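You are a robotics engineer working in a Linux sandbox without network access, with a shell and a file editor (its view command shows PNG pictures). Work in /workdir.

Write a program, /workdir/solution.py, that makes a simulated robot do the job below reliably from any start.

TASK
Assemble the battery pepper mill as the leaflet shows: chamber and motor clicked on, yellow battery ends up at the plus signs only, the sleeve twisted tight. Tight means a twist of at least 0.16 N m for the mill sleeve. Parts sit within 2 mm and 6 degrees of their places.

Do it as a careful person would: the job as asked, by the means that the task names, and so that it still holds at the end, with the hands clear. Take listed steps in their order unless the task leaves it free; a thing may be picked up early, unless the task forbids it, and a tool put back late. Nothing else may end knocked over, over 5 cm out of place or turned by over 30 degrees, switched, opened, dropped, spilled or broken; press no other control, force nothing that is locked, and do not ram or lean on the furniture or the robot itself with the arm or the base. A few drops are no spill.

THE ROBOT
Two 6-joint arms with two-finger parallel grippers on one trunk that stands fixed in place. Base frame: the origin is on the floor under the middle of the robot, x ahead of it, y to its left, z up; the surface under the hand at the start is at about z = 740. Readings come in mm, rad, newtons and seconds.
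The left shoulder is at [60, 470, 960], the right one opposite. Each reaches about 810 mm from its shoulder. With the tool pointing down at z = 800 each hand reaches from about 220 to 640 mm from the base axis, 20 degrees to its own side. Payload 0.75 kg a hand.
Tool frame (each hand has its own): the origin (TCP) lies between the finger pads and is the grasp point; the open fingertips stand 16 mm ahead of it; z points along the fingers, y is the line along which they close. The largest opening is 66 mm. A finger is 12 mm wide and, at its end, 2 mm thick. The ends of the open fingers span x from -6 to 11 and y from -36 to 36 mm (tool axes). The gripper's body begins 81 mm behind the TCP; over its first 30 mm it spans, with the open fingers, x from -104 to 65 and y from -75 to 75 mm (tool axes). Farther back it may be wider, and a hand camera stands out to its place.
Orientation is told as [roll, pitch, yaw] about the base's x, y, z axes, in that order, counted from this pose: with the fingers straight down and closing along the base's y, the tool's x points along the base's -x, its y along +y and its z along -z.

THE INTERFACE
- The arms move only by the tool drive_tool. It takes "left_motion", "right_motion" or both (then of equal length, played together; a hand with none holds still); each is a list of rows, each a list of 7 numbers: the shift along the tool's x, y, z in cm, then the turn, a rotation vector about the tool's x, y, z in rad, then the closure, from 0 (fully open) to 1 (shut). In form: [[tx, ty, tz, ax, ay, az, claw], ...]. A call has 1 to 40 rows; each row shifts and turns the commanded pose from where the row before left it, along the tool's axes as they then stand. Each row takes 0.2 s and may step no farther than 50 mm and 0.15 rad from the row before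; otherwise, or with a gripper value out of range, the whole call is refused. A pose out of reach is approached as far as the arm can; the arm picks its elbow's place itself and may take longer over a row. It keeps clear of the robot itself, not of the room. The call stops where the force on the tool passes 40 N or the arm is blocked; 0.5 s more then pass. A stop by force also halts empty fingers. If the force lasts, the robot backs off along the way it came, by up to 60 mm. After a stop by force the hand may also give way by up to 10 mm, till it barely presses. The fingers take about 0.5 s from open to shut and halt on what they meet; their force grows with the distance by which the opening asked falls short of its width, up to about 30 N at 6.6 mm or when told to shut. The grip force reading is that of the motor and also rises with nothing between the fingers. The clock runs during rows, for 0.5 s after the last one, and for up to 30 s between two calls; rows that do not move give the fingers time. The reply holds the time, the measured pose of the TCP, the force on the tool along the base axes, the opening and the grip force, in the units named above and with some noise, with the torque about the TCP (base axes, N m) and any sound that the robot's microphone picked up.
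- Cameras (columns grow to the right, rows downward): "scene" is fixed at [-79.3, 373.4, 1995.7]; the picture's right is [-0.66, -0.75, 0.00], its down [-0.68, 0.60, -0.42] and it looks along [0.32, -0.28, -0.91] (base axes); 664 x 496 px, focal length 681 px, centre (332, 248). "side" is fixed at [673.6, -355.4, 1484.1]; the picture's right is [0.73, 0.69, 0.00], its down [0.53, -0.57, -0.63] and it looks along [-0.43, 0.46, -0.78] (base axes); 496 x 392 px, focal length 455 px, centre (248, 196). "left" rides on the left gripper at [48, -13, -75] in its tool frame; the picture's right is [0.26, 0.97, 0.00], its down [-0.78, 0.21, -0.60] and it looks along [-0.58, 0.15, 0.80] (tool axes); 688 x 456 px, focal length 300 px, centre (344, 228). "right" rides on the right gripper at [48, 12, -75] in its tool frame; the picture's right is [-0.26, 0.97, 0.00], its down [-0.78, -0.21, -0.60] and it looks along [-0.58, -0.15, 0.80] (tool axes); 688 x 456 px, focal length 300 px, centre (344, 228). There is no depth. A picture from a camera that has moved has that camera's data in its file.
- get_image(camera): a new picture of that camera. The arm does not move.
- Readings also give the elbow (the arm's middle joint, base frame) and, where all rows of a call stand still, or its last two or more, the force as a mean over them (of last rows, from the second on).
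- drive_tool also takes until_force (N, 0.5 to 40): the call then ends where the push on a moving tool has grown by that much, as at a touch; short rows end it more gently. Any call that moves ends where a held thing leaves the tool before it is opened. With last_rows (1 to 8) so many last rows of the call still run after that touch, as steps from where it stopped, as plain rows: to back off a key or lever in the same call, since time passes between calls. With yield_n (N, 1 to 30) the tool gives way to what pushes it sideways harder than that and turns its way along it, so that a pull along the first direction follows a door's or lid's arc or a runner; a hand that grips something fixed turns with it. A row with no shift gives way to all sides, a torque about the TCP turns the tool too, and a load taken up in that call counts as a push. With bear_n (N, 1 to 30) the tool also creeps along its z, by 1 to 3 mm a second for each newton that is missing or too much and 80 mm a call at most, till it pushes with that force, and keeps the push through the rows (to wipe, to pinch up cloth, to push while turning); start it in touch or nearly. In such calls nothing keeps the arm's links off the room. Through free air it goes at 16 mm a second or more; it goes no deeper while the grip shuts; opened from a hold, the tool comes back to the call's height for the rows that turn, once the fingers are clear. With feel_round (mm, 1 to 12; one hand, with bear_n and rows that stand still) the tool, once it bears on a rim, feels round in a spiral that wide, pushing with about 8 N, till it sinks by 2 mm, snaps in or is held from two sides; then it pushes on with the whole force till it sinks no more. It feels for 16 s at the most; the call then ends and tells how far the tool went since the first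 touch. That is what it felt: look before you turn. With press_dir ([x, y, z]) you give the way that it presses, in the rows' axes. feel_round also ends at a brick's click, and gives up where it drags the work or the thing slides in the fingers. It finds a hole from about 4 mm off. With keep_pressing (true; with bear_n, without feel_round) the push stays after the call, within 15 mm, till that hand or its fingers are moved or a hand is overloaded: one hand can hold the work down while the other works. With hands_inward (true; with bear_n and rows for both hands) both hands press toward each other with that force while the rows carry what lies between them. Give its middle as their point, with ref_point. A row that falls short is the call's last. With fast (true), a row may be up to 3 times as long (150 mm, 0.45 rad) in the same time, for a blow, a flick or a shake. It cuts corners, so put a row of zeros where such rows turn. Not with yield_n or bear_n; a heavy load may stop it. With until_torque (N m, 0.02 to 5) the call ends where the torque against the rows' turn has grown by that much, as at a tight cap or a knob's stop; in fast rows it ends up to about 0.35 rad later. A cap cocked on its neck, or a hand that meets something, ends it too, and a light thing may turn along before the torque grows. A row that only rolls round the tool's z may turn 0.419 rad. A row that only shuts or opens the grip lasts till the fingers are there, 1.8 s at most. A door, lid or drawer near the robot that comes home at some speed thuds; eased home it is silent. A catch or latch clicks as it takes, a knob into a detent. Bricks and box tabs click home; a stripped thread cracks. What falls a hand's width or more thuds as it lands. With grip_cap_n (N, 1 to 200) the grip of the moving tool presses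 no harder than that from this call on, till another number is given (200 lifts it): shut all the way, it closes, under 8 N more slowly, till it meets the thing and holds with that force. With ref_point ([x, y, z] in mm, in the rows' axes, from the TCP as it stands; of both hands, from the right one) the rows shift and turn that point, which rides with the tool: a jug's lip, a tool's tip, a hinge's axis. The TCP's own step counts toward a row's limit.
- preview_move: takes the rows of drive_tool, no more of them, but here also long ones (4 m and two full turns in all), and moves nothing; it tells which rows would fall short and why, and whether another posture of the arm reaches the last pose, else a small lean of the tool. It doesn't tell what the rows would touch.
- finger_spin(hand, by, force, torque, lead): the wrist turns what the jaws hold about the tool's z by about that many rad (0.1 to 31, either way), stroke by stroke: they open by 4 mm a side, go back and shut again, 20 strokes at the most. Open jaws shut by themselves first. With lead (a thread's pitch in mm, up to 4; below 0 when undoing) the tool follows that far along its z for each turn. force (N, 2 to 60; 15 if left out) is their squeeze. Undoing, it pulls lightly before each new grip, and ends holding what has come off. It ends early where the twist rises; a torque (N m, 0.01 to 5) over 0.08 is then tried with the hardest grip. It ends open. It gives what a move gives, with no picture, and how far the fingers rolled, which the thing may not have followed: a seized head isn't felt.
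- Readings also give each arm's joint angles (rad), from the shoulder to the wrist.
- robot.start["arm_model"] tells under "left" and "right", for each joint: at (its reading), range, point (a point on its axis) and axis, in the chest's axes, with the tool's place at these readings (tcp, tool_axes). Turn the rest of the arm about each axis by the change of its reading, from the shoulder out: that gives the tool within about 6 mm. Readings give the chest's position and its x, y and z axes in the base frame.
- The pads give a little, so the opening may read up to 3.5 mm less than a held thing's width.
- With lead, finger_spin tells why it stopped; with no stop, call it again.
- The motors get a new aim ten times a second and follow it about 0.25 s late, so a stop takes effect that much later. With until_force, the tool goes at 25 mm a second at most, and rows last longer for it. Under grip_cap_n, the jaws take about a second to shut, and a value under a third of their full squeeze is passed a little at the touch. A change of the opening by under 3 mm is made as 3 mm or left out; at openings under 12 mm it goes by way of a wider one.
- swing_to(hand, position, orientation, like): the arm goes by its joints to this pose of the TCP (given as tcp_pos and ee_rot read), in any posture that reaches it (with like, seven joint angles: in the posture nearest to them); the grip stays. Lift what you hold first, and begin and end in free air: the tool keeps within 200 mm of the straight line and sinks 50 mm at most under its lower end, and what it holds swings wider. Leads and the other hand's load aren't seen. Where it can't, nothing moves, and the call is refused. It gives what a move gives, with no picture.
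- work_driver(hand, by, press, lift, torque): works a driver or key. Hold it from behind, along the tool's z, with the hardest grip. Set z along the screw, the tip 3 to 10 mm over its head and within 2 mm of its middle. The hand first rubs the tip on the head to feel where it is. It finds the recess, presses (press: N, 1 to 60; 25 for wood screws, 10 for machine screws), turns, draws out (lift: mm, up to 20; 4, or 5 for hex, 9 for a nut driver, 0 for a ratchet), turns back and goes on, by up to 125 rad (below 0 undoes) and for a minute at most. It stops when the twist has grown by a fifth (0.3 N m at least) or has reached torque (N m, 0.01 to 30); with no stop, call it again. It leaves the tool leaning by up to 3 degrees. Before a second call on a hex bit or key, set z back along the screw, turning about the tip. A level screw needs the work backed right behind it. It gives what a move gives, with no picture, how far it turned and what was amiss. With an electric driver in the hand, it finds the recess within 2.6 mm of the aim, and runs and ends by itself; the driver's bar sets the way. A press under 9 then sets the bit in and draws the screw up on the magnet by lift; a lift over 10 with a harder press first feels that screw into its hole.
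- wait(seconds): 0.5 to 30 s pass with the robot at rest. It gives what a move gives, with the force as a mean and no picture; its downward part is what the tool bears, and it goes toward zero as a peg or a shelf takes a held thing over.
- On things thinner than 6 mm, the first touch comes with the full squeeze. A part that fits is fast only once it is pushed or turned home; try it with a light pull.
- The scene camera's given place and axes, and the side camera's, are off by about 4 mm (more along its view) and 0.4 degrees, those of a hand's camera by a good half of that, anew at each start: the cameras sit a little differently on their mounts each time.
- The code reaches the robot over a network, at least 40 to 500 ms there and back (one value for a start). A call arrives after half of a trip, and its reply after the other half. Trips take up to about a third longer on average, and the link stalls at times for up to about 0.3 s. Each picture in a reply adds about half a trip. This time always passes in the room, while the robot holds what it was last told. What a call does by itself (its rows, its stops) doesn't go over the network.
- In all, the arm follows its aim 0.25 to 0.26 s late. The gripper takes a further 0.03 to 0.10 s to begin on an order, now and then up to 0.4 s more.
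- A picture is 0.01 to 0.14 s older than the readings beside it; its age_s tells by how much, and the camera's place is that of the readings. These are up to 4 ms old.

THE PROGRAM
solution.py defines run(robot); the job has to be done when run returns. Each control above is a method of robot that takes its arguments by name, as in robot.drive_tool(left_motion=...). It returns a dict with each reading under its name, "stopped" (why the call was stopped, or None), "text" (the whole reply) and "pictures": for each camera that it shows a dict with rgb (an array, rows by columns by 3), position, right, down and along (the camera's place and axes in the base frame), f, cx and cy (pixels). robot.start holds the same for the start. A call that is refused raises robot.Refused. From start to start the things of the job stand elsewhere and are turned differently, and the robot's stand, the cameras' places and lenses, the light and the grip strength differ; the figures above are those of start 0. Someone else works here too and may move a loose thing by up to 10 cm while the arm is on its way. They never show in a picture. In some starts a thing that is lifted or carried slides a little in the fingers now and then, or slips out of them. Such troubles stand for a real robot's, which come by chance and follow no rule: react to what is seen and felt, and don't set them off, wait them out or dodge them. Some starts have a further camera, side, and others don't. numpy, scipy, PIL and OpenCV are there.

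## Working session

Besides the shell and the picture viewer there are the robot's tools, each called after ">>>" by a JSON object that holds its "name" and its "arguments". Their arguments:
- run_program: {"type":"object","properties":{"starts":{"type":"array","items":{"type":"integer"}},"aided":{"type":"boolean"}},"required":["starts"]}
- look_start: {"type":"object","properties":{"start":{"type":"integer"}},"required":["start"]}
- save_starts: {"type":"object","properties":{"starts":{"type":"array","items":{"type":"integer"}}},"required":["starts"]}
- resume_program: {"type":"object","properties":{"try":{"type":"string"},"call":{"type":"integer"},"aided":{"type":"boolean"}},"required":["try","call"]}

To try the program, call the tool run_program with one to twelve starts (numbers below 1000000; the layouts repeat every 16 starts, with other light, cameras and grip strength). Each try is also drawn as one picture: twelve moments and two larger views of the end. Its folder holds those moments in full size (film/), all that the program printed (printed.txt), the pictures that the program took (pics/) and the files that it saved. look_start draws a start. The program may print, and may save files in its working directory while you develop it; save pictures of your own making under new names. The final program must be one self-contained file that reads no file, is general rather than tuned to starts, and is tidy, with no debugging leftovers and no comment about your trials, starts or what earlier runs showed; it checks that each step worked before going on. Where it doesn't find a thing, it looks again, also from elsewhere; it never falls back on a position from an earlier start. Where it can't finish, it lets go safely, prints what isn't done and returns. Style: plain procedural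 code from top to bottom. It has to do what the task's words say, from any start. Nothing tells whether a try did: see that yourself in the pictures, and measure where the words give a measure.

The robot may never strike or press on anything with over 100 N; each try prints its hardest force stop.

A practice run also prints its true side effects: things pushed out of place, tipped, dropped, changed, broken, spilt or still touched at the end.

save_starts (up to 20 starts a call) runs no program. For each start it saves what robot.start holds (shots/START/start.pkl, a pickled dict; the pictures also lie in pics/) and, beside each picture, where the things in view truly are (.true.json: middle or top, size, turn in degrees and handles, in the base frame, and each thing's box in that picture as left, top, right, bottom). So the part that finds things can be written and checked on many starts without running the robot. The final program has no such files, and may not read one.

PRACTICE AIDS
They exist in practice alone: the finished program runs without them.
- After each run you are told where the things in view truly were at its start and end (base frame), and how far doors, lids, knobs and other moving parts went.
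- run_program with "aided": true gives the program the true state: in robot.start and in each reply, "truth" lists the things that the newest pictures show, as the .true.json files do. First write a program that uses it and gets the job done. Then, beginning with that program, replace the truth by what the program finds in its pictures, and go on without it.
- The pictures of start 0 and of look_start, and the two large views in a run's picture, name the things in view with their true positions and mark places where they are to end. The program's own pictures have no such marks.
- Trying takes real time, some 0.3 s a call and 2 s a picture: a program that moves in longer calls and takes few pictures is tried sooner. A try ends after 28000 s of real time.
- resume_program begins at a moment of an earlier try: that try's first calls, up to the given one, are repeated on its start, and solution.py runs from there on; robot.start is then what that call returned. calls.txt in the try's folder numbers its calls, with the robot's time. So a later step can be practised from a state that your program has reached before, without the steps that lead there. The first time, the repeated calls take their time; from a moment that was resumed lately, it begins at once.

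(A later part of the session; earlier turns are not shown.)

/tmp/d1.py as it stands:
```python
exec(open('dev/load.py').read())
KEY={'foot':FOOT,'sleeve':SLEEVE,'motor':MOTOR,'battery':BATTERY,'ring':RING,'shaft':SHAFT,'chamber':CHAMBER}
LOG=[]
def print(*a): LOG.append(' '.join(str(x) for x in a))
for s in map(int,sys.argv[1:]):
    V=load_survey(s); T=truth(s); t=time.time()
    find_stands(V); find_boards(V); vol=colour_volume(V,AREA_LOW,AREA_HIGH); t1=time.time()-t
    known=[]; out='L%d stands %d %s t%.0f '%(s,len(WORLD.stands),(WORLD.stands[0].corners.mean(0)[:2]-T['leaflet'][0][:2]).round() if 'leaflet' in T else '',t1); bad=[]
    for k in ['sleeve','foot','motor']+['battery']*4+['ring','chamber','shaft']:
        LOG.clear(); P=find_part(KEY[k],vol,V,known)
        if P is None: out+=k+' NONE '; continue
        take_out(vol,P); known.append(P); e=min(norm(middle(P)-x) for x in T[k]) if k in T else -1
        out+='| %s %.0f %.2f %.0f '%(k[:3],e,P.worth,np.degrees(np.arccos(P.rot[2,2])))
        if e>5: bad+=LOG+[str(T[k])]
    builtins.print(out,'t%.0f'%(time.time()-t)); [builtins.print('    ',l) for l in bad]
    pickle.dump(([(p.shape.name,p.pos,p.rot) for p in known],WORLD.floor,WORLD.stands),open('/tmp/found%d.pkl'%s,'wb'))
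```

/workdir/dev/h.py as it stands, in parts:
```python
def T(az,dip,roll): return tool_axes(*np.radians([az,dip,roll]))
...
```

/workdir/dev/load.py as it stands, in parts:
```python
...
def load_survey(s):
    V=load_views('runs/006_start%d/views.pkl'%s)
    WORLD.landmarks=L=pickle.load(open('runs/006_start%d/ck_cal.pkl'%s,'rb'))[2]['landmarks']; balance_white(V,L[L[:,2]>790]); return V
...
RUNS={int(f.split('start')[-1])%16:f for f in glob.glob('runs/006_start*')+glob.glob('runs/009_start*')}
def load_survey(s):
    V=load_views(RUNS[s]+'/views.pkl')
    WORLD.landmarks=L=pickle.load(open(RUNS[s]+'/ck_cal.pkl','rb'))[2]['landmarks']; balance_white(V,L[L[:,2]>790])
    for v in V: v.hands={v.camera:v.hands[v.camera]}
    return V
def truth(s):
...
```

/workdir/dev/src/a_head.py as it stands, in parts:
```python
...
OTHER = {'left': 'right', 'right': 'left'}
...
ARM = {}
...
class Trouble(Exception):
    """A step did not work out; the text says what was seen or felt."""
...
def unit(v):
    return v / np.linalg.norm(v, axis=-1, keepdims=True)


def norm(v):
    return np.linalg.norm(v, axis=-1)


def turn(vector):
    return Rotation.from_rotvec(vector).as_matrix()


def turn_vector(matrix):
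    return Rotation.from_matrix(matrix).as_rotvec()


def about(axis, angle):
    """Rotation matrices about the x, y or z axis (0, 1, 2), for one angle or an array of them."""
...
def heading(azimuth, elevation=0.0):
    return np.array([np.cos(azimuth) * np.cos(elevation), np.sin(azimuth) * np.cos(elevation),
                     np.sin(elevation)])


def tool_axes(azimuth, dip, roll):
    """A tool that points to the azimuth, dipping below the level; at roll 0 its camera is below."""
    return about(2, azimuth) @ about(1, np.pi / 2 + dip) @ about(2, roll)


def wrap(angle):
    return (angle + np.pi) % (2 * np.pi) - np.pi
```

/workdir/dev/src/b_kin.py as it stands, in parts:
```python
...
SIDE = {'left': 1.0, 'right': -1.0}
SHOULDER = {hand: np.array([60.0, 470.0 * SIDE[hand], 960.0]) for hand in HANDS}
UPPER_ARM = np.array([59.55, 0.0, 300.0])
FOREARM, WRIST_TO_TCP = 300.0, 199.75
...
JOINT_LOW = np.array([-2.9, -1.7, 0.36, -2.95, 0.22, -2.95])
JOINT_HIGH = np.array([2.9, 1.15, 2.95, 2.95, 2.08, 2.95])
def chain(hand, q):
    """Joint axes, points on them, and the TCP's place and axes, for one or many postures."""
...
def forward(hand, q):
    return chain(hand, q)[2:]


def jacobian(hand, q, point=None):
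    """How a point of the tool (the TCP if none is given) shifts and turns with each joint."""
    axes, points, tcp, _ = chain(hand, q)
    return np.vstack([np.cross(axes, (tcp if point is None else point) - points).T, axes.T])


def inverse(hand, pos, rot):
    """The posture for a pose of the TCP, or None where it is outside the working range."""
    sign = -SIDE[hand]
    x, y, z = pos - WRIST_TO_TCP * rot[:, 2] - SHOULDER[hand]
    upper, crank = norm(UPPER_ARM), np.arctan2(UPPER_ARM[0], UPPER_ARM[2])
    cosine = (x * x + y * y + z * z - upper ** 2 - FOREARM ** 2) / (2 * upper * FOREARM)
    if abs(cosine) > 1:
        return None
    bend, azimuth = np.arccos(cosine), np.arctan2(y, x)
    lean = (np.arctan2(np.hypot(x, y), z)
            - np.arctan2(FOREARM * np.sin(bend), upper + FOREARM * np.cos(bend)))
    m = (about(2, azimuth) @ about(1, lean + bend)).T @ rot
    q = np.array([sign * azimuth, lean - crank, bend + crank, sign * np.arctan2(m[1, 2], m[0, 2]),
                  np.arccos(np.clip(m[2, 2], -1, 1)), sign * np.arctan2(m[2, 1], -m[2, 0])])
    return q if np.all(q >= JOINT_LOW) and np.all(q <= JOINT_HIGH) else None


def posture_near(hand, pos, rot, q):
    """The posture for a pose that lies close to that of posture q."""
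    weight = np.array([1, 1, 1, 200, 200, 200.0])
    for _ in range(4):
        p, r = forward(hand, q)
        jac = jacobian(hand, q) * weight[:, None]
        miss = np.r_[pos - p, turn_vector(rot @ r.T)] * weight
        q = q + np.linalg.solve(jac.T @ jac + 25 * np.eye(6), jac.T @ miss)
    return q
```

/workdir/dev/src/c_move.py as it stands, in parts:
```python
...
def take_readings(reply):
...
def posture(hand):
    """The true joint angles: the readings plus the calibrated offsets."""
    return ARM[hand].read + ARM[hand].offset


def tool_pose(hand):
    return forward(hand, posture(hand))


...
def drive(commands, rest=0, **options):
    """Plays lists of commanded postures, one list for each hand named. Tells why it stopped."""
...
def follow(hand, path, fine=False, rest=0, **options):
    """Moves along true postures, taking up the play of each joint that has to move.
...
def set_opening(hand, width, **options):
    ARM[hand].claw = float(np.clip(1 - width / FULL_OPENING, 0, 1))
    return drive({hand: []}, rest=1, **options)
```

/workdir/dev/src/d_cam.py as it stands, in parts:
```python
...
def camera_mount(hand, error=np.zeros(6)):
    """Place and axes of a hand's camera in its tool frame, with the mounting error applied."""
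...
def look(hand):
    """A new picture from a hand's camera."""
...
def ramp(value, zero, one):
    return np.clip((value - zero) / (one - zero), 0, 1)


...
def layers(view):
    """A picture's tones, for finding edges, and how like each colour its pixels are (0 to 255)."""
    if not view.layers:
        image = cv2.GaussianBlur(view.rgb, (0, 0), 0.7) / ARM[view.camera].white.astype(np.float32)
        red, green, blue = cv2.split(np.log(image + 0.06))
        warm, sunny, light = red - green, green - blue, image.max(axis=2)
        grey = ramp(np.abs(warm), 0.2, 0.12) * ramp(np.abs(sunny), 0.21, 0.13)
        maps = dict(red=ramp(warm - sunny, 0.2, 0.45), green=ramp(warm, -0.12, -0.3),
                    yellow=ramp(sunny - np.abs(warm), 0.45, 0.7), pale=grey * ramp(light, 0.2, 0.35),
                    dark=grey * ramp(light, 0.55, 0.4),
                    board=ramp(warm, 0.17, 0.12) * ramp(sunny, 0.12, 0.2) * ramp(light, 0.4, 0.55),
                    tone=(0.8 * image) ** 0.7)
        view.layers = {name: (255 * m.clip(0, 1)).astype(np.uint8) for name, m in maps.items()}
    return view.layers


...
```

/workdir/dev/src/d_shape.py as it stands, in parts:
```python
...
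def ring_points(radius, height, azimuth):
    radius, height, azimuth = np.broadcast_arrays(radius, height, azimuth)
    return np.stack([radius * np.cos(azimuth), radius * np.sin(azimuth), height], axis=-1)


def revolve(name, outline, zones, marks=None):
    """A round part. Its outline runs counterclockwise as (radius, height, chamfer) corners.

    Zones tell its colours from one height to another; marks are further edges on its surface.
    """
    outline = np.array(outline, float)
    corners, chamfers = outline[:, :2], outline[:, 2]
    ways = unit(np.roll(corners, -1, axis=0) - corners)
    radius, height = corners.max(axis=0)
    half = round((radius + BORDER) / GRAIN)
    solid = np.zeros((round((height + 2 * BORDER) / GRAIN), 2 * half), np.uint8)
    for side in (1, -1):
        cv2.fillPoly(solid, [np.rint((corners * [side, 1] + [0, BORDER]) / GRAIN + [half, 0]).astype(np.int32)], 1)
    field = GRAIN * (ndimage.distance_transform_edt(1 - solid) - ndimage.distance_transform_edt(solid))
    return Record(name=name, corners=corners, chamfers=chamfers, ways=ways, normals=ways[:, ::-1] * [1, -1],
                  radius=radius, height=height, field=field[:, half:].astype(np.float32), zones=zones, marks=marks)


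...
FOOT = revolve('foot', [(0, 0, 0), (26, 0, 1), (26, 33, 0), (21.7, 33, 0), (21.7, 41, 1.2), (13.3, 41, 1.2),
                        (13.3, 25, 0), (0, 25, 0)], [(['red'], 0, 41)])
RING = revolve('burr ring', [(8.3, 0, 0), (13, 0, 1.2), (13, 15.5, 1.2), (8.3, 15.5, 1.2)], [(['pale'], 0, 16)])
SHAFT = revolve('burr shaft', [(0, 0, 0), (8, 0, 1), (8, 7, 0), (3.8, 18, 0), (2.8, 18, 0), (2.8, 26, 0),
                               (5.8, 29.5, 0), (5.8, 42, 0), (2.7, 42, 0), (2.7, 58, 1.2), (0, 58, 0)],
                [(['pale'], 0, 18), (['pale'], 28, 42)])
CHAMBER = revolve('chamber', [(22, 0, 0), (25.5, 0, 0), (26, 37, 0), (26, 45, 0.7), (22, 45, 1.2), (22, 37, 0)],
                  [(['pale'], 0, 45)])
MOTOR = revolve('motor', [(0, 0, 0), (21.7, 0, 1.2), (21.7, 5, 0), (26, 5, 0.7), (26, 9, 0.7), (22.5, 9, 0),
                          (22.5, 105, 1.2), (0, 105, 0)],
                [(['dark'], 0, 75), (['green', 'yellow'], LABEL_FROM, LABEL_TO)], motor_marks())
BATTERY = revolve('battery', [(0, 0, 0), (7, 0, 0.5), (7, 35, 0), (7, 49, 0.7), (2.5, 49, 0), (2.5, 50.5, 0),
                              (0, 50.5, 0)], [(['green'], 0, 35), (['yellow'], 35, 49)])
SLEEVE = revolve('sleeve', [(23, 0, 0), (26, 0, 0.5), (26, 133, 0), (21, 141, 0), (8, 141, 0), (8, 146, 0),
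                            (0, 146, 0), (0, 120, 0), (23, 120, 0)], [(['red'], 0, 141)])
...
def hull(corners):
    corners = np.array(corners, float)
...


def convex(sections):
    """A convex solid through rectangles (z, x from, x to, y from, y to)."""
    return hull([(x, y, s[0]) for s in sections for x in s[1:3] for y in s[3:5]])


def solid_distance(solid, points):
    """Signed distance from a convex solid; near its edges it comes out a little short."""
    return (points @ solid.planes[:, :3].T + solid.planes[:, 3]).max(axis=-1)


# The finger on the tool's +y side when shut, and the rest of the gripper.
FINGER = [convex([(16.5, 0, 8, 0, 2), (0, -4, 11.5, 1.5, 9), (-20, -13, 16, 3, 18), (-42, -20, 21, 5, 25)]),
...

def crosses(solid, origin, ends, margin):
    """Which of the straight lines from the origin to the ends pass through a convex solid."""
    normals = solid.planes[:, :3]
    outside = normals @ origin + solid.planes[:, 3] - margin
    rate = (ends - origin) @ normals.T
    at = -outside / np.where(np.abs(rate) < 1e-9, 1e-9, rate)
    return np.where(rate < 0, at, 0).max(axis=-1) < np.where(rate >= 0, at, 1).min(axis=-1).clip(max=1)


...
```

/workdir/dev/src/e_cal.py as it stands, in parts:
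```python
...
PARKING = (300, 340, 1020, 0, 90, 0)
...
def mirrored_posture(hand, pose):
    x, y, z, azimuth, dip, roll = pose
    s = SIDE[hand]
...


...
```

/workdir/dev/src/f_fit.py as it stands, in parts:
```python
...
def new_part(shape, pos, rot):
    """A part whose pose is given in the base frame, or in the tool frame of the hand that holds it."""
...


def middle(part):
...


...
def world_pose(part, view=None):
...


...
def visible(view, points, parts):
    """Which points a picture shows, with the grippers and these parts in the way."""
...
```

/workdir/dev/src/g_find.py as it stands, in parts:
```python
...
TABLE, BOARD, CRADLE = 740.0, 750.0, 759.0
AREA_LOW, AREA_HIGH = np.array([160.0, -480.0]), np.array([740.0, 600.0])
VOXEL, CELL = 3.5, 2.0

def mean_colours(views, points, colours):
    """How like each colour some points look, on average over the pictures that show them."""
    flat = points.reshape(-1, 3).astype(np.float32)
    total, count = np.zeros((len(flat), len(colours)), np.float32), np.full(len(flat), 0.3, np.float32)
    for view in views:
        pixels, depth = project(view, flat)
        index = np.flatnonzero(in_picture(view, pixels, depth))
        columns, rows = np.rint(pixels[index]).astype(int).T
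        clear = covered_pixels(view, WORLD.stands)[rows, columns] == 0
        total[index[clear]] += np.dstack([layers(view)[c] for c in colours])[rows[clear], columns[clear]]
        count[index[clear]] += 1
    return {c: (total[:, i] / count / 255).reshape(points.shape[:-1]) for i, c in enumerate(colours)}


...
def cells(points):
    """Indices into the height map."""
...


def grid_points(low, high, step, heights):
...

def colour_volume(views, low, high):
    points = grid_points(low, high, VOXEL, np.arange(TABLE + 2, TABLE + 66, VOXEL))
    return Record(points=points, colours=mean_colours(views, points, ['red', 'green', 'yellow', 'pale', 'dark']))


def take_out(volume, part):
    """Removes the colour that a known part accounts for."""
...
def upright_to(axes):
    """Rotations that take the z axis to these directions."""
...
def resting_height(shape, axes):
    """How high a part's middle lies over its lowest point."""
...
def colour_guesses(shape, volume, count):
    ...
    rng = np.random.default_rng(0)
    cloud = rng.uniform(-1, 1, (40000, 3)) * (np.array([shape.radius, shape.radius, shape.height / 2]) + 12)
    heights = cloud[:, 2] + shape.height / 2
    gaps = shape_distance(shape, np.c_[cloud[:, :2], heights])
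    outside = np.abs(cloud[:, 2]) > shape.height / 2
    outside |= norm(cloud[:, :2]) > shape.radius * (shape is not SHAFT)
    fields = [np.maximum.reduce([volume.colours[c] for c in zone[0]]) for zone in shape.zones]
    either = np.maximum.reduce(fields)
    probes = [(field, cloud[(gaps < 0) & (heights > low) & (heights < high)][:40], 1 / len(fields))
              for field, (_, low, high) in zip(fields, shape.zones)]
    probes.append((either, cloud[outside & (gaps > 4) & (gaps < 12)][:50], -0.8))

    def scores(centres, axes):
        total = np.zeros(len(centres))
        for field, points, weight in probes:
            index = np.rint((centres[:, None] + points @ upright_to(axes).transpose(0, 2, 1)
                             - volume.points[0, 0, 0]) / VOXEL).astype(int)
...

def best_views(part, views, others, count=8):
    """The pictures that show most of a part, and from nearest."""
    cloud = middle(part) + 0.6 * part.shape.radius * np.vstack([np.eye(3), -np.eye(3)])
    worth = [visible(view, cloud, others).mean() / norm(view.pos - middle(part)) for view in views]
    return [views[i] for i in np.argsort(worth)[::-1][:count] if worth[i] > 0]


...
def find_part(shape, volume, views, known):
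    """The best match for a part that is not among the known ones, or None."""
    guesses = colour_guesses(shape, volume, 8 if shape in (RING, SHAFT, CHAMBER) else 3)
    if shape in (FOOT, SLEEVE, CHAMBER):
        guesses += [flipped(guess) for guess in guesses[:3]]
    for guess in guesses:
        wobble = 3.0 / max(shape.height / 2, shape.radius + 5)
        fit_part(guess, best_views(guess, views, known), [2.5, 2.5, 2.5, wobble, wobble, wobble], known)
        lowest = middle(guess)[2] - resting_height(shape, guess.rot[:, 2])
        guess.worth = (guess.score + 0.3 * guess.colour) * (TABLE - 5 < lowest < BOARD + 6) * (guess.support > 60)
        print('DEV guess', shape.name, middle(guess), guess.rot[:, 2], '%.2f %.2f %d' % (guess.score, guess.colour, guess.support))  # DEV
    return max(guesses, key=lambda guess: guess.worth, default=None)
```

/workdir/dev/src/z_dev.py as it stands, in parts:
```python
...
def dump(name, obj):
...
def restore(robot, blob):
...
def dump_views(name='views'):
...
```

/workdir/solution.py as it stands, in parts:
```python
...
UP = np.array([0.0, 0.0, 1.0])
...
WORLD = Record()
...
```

```bash
cd /workdir; python3 - <<'E'
p='/workdir/dev/src/g_find.py'; s=open(p).read()
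s=s.replace("VOXEL, CELL = 3.5, 2.0","CELL = 2.0")
s=s.replace("np.full(len(flat), 0.3, np.float32)","np.full(len(flat), len(views) / 30, np.float32)")
s=s.replace('''def colour_volume(views, low, high):
    points = grid_points(low, high, VOXEL, np.arange(TABLE + 2, TABLE + 66, VOXEL))
    return Record(points=points, colours=mean_colours(views, points, ['red', 'green', 'yellow', 'pale', 'dark']))
''','''def colour_volume(views, low, high, voxel):
    points = grid_points(low, high, voxel, TABLE + voxel * np.arange(0.5, 24 if voxel > 5 else 20))
    return Record(points=points, voxel=voxel,
                  colours=mean_colours(views, points, ['red', 'green', 'yellow', 'pale', 'dark']))
''')
a=s.index("    probes = [(field"); b=s.index("def best_views")
s=s[:a]+'''    insides = [cloud[(gaps < 0) & (heights > low) & (heights < high)][:40] for _, low, high in shape.zones]
    shell = cloud[outside & (gaps > 5) & (gaps < 12)][:60]

    def rest(centres, axes, floors):
        return np.c_[centres[:, :2], floors + resting_height(shape, axes)]

    def scores(centres, axes, floors):
        start, turns = rest(centres, axes, floors)[:, None] - volume.points[0, 0, 0], upright_to(axes)

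        def values(field, points):
            index = np.rint((start + points @ turns.transpose(0, 2, 1)) / volume.voxel).astype(int)
            return field[tuple(np.clip(index, 0, np.array(field.shape) - 1).transpose(2, 0, 1))]
        return (np.mean([values(*zone).mean(axis=1) for zone in zip(fields, insides)], axis=0)
                - 0.8 * np.sqrt((values(either, shell) ** 2).mean(axis=1)))

    size = max(2, int(1.3 * shape.radius / volume.voxel))
    peaks = ndimage.uniform_filter(either, size)[:, :, 1:int(45 / volume.voxel)].max(axis=2)
    peaks -= 0.8 * ndimage.grey_opening(peaks, 2 * size + 5)
    peaks = np.where(peaks == ndimage.maximum_filter(peaks, size), peaks, -1).ravel()
    seeds = volume.points[:, :, 0].reshape(-1, 3)[np.argsort(-peaks)[:30]]
    lying = [heading(a) for a in np.arange(12) * np.pi / 6]
    axes = np.array([UP, -UP] + lying + [unit(UP + 0.45 * way) for way in lying[::3]])
    centres, axes = np.repeat(seeds, len(axes), axis=0), np.tile(axes, (len(seeds), 1))
    floors, upright = WORLD.floor[cells(centres)] - 1, np.abs(axes[:, 2]) > 0.99
    value = scores(centres, axes, floors)
    for step in 0.94 ** np.arange(36):
        tried = (centres + step * (2 + shape.height / 10) * rng.normal(size=centres.shape),
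                 unit(axes + 0.14 * step * rng.normal(size=axes.shape) * [1, 1, 0.3] * ~upright[:, None]),
                 np.clip(floors + 4 * step * rng.normal(size=len(floors)), TABLE - 1, BOARD))
        gain = scores(*tried)
        better = gain > value
        for kept, new in zip((centres, axes, floors, value), tried + (gain,)):
            kept[better] = new[better]
    centres, guesses = rest(centres, axes, floors), []
    rank = value + 0.08 * (axes[:, 2] > 0.99) * (shape in STANDING)
    while len(guesses) < count and rank.max() > 0.05:
        i = rank.argmax()
        guesses.append(new_part(shape, centres[i] - axes[i] * shape.height / 2, upright_to(axes[i])))
        guesses[-1].colour = value[i]
        near = norm(centres - centres[i]) < 10 + shape.height / 4
        rank[near] -= np.where(axes[near] @ axes[i] > 0.93, 1, 0.04)
    return guesses


'''+s[b:]
s=s.replace("CELL = 2.0","CELL = 2.0\nSTANDING = (FOOT, RING, SHAFT, CHAMBER)")
s=s.replace("8 if shape in (RING, SHAFT, CHAMBER) else 3","12 if shape in (RING, SHAFT, CHAMBER) else 4")
s=s.replace("if shape in (FOOT, SLEEVE, CHAMBER):","if shape in (FOOT, SLEEVE, MOTOR):")
s=s.replace("(guess.support > 60)","min(guess.support / 150, 1)")
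open(p,'w').write(s)
p='/workdir/dev/src/d_cam.py'; s=open(p).read()
s=s.replace("dark=grey * ramp(light, 0.55, 0.4)","dark=grey * ramp(light, 0.7, 0.5)")
open(p,'w').write(s)
p='/tmp/d1.py'; s=open(p).read()
s=s.replace("vol=colour_volume(V,AREA_LOW,AREA_HIGH)","vols=[colour_volume(V,AREA_LOW,AREA_HIGH,x) for x in (3.5,7)]").replace("find_part(KEY[k],vol,V,known)","find_part(KEY[k],vols[k in ('sleeve','foot','motor')],V,known)").replace("take_out(vol,P);","[take_out(v,P) for v in vols];")
s=s.replace("if e>5: bad+=LOG+[str(T[k])]","if k=='foot': out+=str((middle(P)-T[k][0]).round(1))\n        if e>6.5: bad+=LOG[:6]+[str(T[k])]")
open(p,'w').write(s)
E
export OMP_NUM_THREADS=1 OPENBLAS_NUM_THREADS=1; python3 /tmp/d1.py 0 1 > /tmp/o1 2>&1 & python3 /tmp/d1.py 7 12; wait; cat /tmp/o1
```

```text
L7 stands 1 [53.  4.] t4 | sle 7 0.54 92 | foo 4 0.77 1 [1.8 3.2 1.6]| mot 3 0.34 91 | bat 5 0.71 90 | bat 4 0.70 89 | bat 5 0.70 89 | bat 4 0.66 90 | rin 2 0.61 162 | cha 6 0.39 168 | sha 5 0.50 0  t10
     DEV guess sleeve [ 502.45 -248.21  772.84] [-0.41 -0.91 -0.03] 0.42 0.38 1021
     DEV guess sleeve [ 505.05 -241.77  773.75] [0.39 0.92 0.08] 0.36 0.36 976
     DEV guess sleeve [ 475.67 -280.61  813.37] [-0.    0.03 -1.  ] 0.06 0.27 1284
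     DEV guess sleeve [ 487.91 -230.42  821.56] [-0.48 -0.14  0.87] 0.09 0.27 1423
     DEV guess sleeve [ 505.01 -241.84  773.84] [0.39 0.92 0.08] 0.36 0.38 977
     DEV guess sleeve [ 503.61 -245.39  773.05] [-0.4  -0.92 -0.07] 0.34 0.36 976
     [array([ 497., -252.,  775.])]
L12 stands 1 [51. -2.] t4 | sle 4 0.54 91 | foo 2 0.77 1 [ 0.1 -1.   1.7]| mot 5 0.19 93 | bat 2 0.69 89 | bat 3 0.69 90 | bat 2 0.69 90 | bat 1 0.63 90 | rin 5 0.84 176 | cha 6 0.47 180 | sha 35 0.34 42  t10
     DEV guess burr shaft [289.22 327.65 756.4 ] [ 0.98 -0.16  0.14] 0.18 0.53 332
     DEV guess burr shaft [294.49 315.91 766.85] [-0.03 -0.67  0.74] 0.19 0.50 256
     DEV guess burr shaft [289.75 333.16 746.64] [ 0.91  0.42 -0.03] 0.14 0.44 345
     DEV guess burr shaft [313.41 325.82 754.12] [ 1.   -0.05  0.  ] 0.13 0.33 478
     DEV guess burr shaft [ 525.49 -417.69  754.43] [-0.46 -0.88  0.07] 0.13 0.32 547
     DEV guess burr shaft [380.72 393.22 772.65] [ 0.09 -0.05 -0.99] 0.16 0.30 337
     [array([271., 333., 747.])]
L0 stands 1 [52.  4.] t4 | sle 4 0.55 90 | foo 1 0.77 0 [-1.1  0.8 -0.1]| mot 2 0.33 90 | bat 2 0.60 90 | bat 1 0.59 89 | bat 1 0.59 88 | bat 1 0.58 89 | rin 3 0.77 176 | cha 631 0.33 89 | sha 2 0.51 0  t10
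     DEV guess chamber [ 731.22 -308.46  764.02] [ 0.04 -0.03  1.  ] 0.10 0.32 729
     DEV guess chamber [ 381.06 -338.77  765.42] [-0.01  0.02  1.  ] 0.14 0.27 1187
     DEV guess chamber [ 733.35 -448.03  762.56] [-0.06 -0.02  1.  ] 0.05 0.27 543
     DEV guess chamber [ 721.86 -336.8   770.3 ] [ 0.04 -0.34  0.94] 0.07 0.33 698
     DEV guess chamber [394.64 265.08 770.78] [ 0.02 -0.39  0.92] 0.22 0.31 1158
     DEV guess chamber [ 710.91 -309.21  772.9 ] [ 0.51 -0.28  0.81] 0.10 0.31 636
     [array([394., 264., 772.])]
L1 stands 2 [44.  0.] t4 | sle 5 0.52 89 | foo 4 0.83 178 [-2.3 -0.4 -3.1]| mot 6 0.33 88 | bat 3 0.55 90 | bat 4 0.53 89 | bat 3 0.52 88 | bat 4 0.50 89 | rin 4 0.64 1 | cha 2 0.27 92 | sha 4 0.46 0  t10
```

```bash
cd /workdir
cp /tmp/d1.py dev/d1.py; cp /tmp/f3.py dev/hough.py
python3 - <<'E'
p='/workdir/dev/src/b_kin.py'; s=open(p).read()
a=s.index("def inverse"); b=s.index("def posture_near")
s=s[:a]+'''def inverse(hand, pos, rot):
    """The postures for one or many poses of the TCP; NaN where they are outside the working range."""
    sign = -SIDE[hand]
    wrist = pos - WRIST_TO_TCP * rot[..., 2] - SHOULDER[hand]
    upper, crank = norm(UPPER_ARM), np.arctan2(UPPER_ARM[0], UPPER_ARM[2])
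    bend = np.arccos(np.clip((norm(wrist) ** 2 - upper ** 2 - FOREARM ** 2) / (2 * upper * FOREARM), -1, 1))
    azimuth = np.arctan2(wrist[..., 1], wrist[..., 0])
    lean = (np.arctan2(norm(wrist[..., :2]), wrist[..., 2])
            - np.arctan2(FOREARM * np.sin(bend), upper + FOREARM * np.cos(bend)))
    m = about(1, -lean - bend) @ about(2, -azimuth) @ rot
    q = np.stack([sign * azimuth, lean - crank, bend + crank, sign * np.arctan2(m[..., 1, 2], m[..., 0, 2]),
                  np.arccos(m[..., 2, 2].clip(-1, 1)), sign * np.arctan2(m[..., 2, 1], -m[..., 2, 0])], axis=-1)
    return np.where(leeway(q)[..., None] >= 0, q, np.nan)


def leeway(q):
    """How far the joint that is nearest to the end of its range is from it."""
    return np.minimum(q - JOINT_LOW, JOINT_HIGH - q).min(axis=-1)


'''+s[b:]
open(p,'w').write(s)
p='/workdir/dev/src/d_shape.py'; s=open(p).read()
a=s.index("def convex"); b=s.index("def solid_distance")
s=s[:a]+'''def convex(sections, spacing):
    """A convex solid through rectangles (z, x from, x to, y from, y to), with points all over its skin."""
    sections = np.array(sorted(sections), float)
    solid, skin = hull([(x, y, s[0]) for s in sections for x in s[1:3] for y in s[3:5]]), []
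    for z in steps(sections[0, 0], sections[-1, 0], spacing):
        x0, x1, y0, y1 = (np.interp(z, sections[:, 0], sections[:, i]) for i in range(1, 5))
        skin += [(x, y, z) for x in steps(x0, x1, spacing) for y in steps(y0, y1, spacing)
                 if x in (x0, x1) or y in (y0, y1) or z in sections[[0, -1], 0]]
    solid.skin = np.array(skin)
    return solid


'''+s[b:]
a=s.index("# The finger on the tool's"); b=s.index("def crosses")
s=s[:a]+'''# The finger on the tool's +y side when shut, its pad, and the rest of the gripper.
FINGERTIP = 16.0
FINGER = [convex([(16.5, 0, 8, 0, 2), (0, -4, 11.5, 1.5, 9), (-20, -13, 16, 3, 18), (-42, -20, 21, 5, 25)], 8),
          convex([(-38, -19, 22, 5, 24), (-44, -23, 26, 5, 27), (-57, -24, 26, 5, 31), (-72, -22, 21, 5, 36)], 17)]
PAD = convex([(FINGERTIP, -6, 8, 0, 2), (0, -6, 10, 0, 2)], 4)
BODY = [convex([(-70, -24, 24, -76, 76), (-102, -36, 30, -76, 76)], 18),
        convex([(-68, 38, 60, -24, 24), (-92, 25, 65, -24, 24)], 17),
        convex([(-92, -104, -85, -24, 24), (-112, -106, -20, -24, 24), (-140, -85, -20, -24, 24)], 25),
        convex([(-100, -40, 26, -24, 24), (-150, -38, 38, -38, 38), (-225, -38, 38, -38, 38)], 32)]


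'''+s[b:]
s=s.replace("""    return Record(name=name, corners""","""    skin = [ring_points(r, h, np.linspace(0, 2 * np.pi, int(r / 2) + 4, endpoint=False))
            for h in steps(0.0, height, 14) for r in [corners[np.abs(corners[:, 1] - h) < 12, 0].max(initial=0) or radius]]
    return Record(skin=np.concatenate(skin), name=name, corners""")
open(p,'w').write(s)
p='/workdir/dev/src/a_head.py'; s=open(p).read()
s=s.replace("def wrap(angle):","""def steps(first, last, spacing):
    return np.linspace(first, last, int(np.ceil(abs(last - first) / spacing)) + 1)


def wrap(angle):""")
open(p,'w').write(s)
E
cat > dev/src/h_plan.py <<'E'
# ---------------------------------------------------------------- keeping clear of things

TRUNK = hull([(x, y, z) for x in (-200, 130) for y in (-560, 560) for z in (500, 930)])
TRAVEL_GAP = 18.0


def loose_parts():
    return [part for part in WORLD.parts if part.hand is None]


def arm_solids(hand, q):
    """A hand and its forearm as convex solids, each with the frame that it is given in."""
    _, joints, pos, rot = chain(hand, q)
    solids = [(solid, pos, rot) for solid in BODY]
    for side in (1, -1):
        solids += [(solid, pos + side * ARM[hand].width / 2 * rot[:, 1], rot * [1, side, 1]) for solid in FINGER]
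    for start, end in (joints[1:3], joints[2:4]):
        solids.append((LINK, start, upright_to(unit(end - start))))
    return solids


LINK = convex([(-30, -40, 40, -40, 40), (330, -40, 40, -40, 40)], 400)


def clearance(hand, q, width=None, load=None, ignore=(), other=None):
    """The smallest gap between an arm and anything else, for each of some postures.

    The load is the part in the hand, if it is to count; other is the posture of the other arm.
    """
    q, width = np.atleast_2d(q), ARM[hand].width if width is None else width
    finger = np.concatenate([solid.skin for solid in FINGER + [PAD]]) + [0, width / 2, 0]
    local = [finger, finger * [1, -1, 1]] + [solid.skin for solid in BODY]
    local = np.concatenate(local + ([load.pos + load.shape.skin @ load.rot.T] if load else []))
    _, joints, pos, rot = chain(hand, q)
    forearm = joints[:, 2, None] + np.linspace(0, 1, 8)[:, None] * (joints[:, 3] - joints[:, 2])[:, None]
    points = np.concatenate([pos[:, None] + local @ rot.transpose(0, 2, 1), forearm], axis=1).astype(np.float32)
    gap = points[..., 2] - WORLD.floor[cells(points)]
    partner = OTHER[hand]
    things = [(solid, np.zeros(3), np.eye(3)) for solid in WORLD.stands + [TRUNK]]
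    things += arm_solids(partner, posture(partner) if other is None else other)
    things += [(part.shape, *world_pose(part)) for part in WORLD.parts if part.hand != hand and part not in ignore]
    low, high = points.min(axis=1) - 70, points.max(axis=1) + 70
    for thing, origin, axes in things:
        round_part = hasattr(thing, 'field')
        corners = origin + (thing.skin if round_part else thing.corners) @ axes.T
        near = np.all((low < corners.max(axis=0)) & (high > corners.min(axis=0)), axis=1)
        distance = shape_distance if round_part else solid_distance
        gap[near] = np.minimum(gap[near], distance(thing, (points[near] - origin) @ axes))
    return (gap - np.r_[ramp(local[:, 2], -20, -70) * 6, np.full(8, 42.0)]).min(axis=1)


def sweep(a, b):
    """About how far the gripper's parts go between two postures."""
    return norm((b - a) * [500, 500, 450, 250, 300, 110])


def plan_path(hand, goal):
    """Postures to pass through on the way to the goal: two random trees, grown until they meet."""
    ends, load = np.array([posture(hand), goal]), ARM[hand].held
    end_gaps = clearance(hand, ends, load=load)

    def free_share(a, b):
        line = np.linspace(a, b, int(sweep(a, b) / 14) + 2)
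        needed = (end_gaps - 2 + 0.1 * sweep(line[:, None], ends)).min(axis=1).clip(max=TRAVEL_GAP)
        for first in range(0, len(line), 24):
            blocked = clearance(hand, line[first:first + 24], load=load) < needed[first:first + 24]
            if blocked.any():
                return max(first + blocked.argmax() - 2, 0) / (len(line) - 1)
        return 1.0

    def grow(tree, target):
        branch = min(tree, key=lambda b: sweep(b[-1], target))
        share = free_share(branch[-1], target)
        if share > 0:
            tree.append(branch + [branch[-1] + share * (target - branch[-1])])
        return share

    rng, trees = np.random.default_rng(int(WORLD.reply['t'])), [[[ends[0]]], [[ends[1]]]]
    if free_share(*ends) == 1:
        return [goal]
    for attempt in range(300):
        side = attempt % 2
        target = ends[side] + rng.random() * (ends[1 - side] - ends[side]) * (attempt % 4 > 1)
        target = target + (0.3 + attempt / 100) * rng.normal([0, -0.7, 0, 0, 0, 0], [0.5, 0.4, 0.5, 0.5, 0.5, 0.5])
        if grow(trees[side], target.clip(JOINT_LOW, JOINT_HIGH)) and grow(trees[1 - side], trees[side][-1][-1]) == 1:
            path, short = trees[0][-1] + trees[1][-1][-2::-1], [ends[0]]
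            while len(path) > 1:
                skip = next((i for i in range(len(path) - 1, 1, -1) if free_share(path[0], path[i]) == 1), 1)
                path = path[skip:]
                short.append(path[0])
            return short[1:]
    raise Trouble(f'there is no free way for the {hand} hand')


def travel(hand, goal):
    """Takes an arm to a posture through free air."""
    for via in plan_path(hand, goal):
        stopped = follow(hand, [via])
        if stopped:
            raise Trouble(f'the {hand} hand was stopped on its way: {stopped}')


def park(hand):
    travel(hand, mirrored_posture(hand, PARKING))


def line_to(hand, pos, rot, spacing=12.0):
    """Postures along the straight line from the tool's present pose to this one."""
    q, (start, axes), path = posture(hand), tool_pose(hand), []
    swing = turn_vector(rot @ axes.T)
    for share in np.linspace(0, 1, int(max(norm(pos - start), 150 * norm(swing)) / spacing) + 2)[1:]:
        q = posture_near(hand, start + share * (pos - start), turn(share * swing) @ axes, q)
        path.append(q)
    return path


def camera_postures(hand, target, distance, azimuths, dips, rolls):
    """Postures from which a hand's camera sees a point beyond its fingertips."""
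    azimuth, dip, roll = np.radians(np.meshgrid(azimuths, dips, rolls)).reshape(3, -1)
    rot, (place, axes) = tool_axes(azimuth, dip, roll), camera_mount(hand)
    q = inverse(hand, target - rot @ (place + distance * axes @ unit(np.array([0, -0.42, 1]))), rot)
    return q[leeway(q) > 0.05]


def planned_view(hand, q, other=None):
    """Where a picture in this posture would be taken from."""
    (pos, rot), (place, axes), partner = forward(hand, q), camera_mount(hand, ARM[hand].mount), OTHER[hand]
    hands = {hand: (pos, rot, ARM[hand].width),
             partner: (*forward(partner, posture(partner) if other is None else other), ARM[partner].width)}
    return Record(camera=hand, pos=pos + rot @ place, rot=rot @ axes, hands=hands, f=300.0,
                  centre=np.array([344, 228]), rgb=np.empty((456, 688, 0)))


E
cat >> dev/load.py <<'E'
SHAPES={s.name:s for s in (FOOT,RING,SHAFT,CHAMBER,MOTOR,BATTERY,SLEEVE)}
E
cat > dev/e6.py <<'E'
def tp(shape,c,axis): 
    axis=unit(np.array(axis,float)); return new_part(shape,np.array(c,float)-axis*shape.height/2,upright_to(axis))
def run(robot):
  restore(robot,BLOB)
  try:
    import base64 as b
    WORLD.floor,WORLD.stands=pickle.loads(zlib.decompress(b.b64decode(EXTRA)))
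    WORLD.parts=[tp(FOOT,(371,133,760.5),UP),tp(RING,(425,332,758),UP),tp(SHAFT,(440,98,769),UP),tp(CHAMBER,(394,264,772.5),UP),
      tp(MOTOR,(269,162,764),-heading(np.radians(-30))),tp(SLEEVE,(430,-88,776),-heading(np.radians(25)))]+[tp(BATTERY,c,heading(-.087)) for c in ((305,-5,757),(301,-51,757),(296,-97,757),(292,-143,757))]
    rng=np.random.default_rng(1)
    for i,hand,dist,n in ((0,'left',135,9),(2,'left',125,7),(1,'left',115,9),(3,'left',135,9),(4,'left',150,8),(5,'right',170,8),(7,'right',120,5)):
        P=WORLD.parts[i]; t=time.time()
        if hand=='right': park('left')
        Q=camera_postures(hand,middle(P),dist,np.arange(0,360,20),(30,45,60,80),(0,180,60,-60)); Q=Q[clearance(hand,Q)>10]
        vs=[planned_view(hand,q) for q in Q]; D=np.array([unit(v.pos-middle(P)) for v in vs])
        cloud=middle(P)+P.shape.radius*.7*np.vstack([np.eye(3),-np.eye(3)])
        ok=np.array([visible(v,cloud,[o for o in WORLD.parts if o is not P]).mean()>.8 for v in vs]); Q,D=Q[ok],D[ok]
        print(P.shape.name,len(Q),time.time()-t); ch=[int(D[:,2].argmin())]
        while len(ch)<n: ch.append(int((D@D[ch].T).max(1).argmin()))
        while ch:
            k=min(ch,key=lambda k:sweep(Q[k],posture(hand))); ch.remove(k); t=time.time()
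            try: travel(hand,Q[k])
            except Trouble as e: print(e); continue
            take_readings(WORLD.robot.wait(seconds=0.5)); v=look(hand); v.tag=i; print(' view',D[k],round(time.time()-t,1),clearance(hand,posture(hand)))
    park('right'); dump_views()
    set_opening('left',0); log=[]
    for p,o in (((300,60,0),(0,90,0)),((330,440,0),(-60,45,-170)),((480,200,0),(0,60,-150))):
        h='left'; z=float(WORLD.floor[cells(np.array(p))]); R=T(*o); p=np.array([p[0],p[1],z+20])-16*R[:,2]; q=inverse(h,p,R)
        print('press at',p,clearance(h,q))
        if not clearance(h,q)>3: continue
        travel(h,inverse(h,p+[0,0,40],R)); follow(h,line_to(h,p-[0,0,22],R)); a=ARM[h]; c0=a.command.copy()
        K=np.array([100,100,100,30,30,30.]); dq=jacobian(h,posture(h))[:3].T@[0,0,-1e-3]/K
        for F in (0,4,8,12,16,20,12,4,0):
            s=drive({h:[c0+dq*F]},rest=2); log.append((a.command.copy(),a.read.copy(),a.force,a.moment)); print(F,s,tool_pose(h)[0],a.force,a.moment,(a.command-a.read)*1000)
            if s: break
        follow(h,line_to(h,p+[0,0,40],R))
    dump('press',log)
  except Exception: print(traceback.format_exc()); dump_views()
E
python3 - <<'E'
import pickle,zlib,base64,types
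p,f,s=pickle.load(open('/tmp/found0.pkl','rb'))
open('/workdir/dev/e6.py','a').write('EXTRA=%r\n'%base64.b64encode(zlib.compress(pickle.dumps((f,s)))).decode())
E
python3 dev/build.py dev/e6.py runs/006_start0/ck_cal.pkl; cat > /tmp/t.py <<'E'
exec(open('dev/load.py').read())
load_survey(0); p,WORLD.floor,WORLD.stands=pickle.load(open('/tmp/found0.pkl','rb')); WORLD.parts=[new_part(SHAPES[n],a,b) for n,a,b in p]; WORLD.reply={'t':0}
print([len(s.skin) for s in FINGER+[PAD]+BODY],[len(s.skin) for s in SHAPES.values()])
t=time.time(); Q=camera_postures('left',np.array([371,133,760]),135,np.arange(0,360,20),(30,45,60,80),(0,180,60,-60)); c=clearance('left',Q); print(len(Q),(c>10).sum(),time.time()-t)
for q in Q[c>10][::8]:
    t=time.time(); P=plan_path('left',q); print(len(P),round(time.time()-t,2),end='; '); ARM['left'].read=q-ARM['left'].offset
E
python3 /tmp/t.py
```

```text
[110, 34, 50, 116, 38, 30, 64] [61, 30, 39, 83, 151, 35, 199]
204 0 0.061068058013916016
```

```bash
cd /workdir; ls; wc -l dev/src/*.py dev/*.py
```

```text
dev
pics
runs
shots
solution.py
start0
    84 dev/src/a_head.py
    71 dev/src/b_kin.py
   138 dev/src/c_move.py
    99 dev/src/d_cam.py
   145 dev/src/d_shape.py
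   133 dev/src/e_cal.py
   183 dev/src/f_fit.py
   195 dev/src/g_find.py
   133 dev/src/h_plan.py
    37 dev/src/z_dev.py
    40 dev/base0.py
    30 dev/base1.py
    11 dev/build.py
    17 dev/d1.py
    21 dev/e1.py
    24 dev/e2.py
    12 dev/e3.py
    49 dev/e4.py
    36 dev/e5.py
    39 dev/e6.py
    52 dev/fitcal.py
    11 dev/h.py
    26 dev/hough.py
    37 dev/kin.py
    43 dev/load.py
    15 dev/mosaic.py
    66 dev/sfm.py
    47 dev/survey_design.py
  1794 total
```

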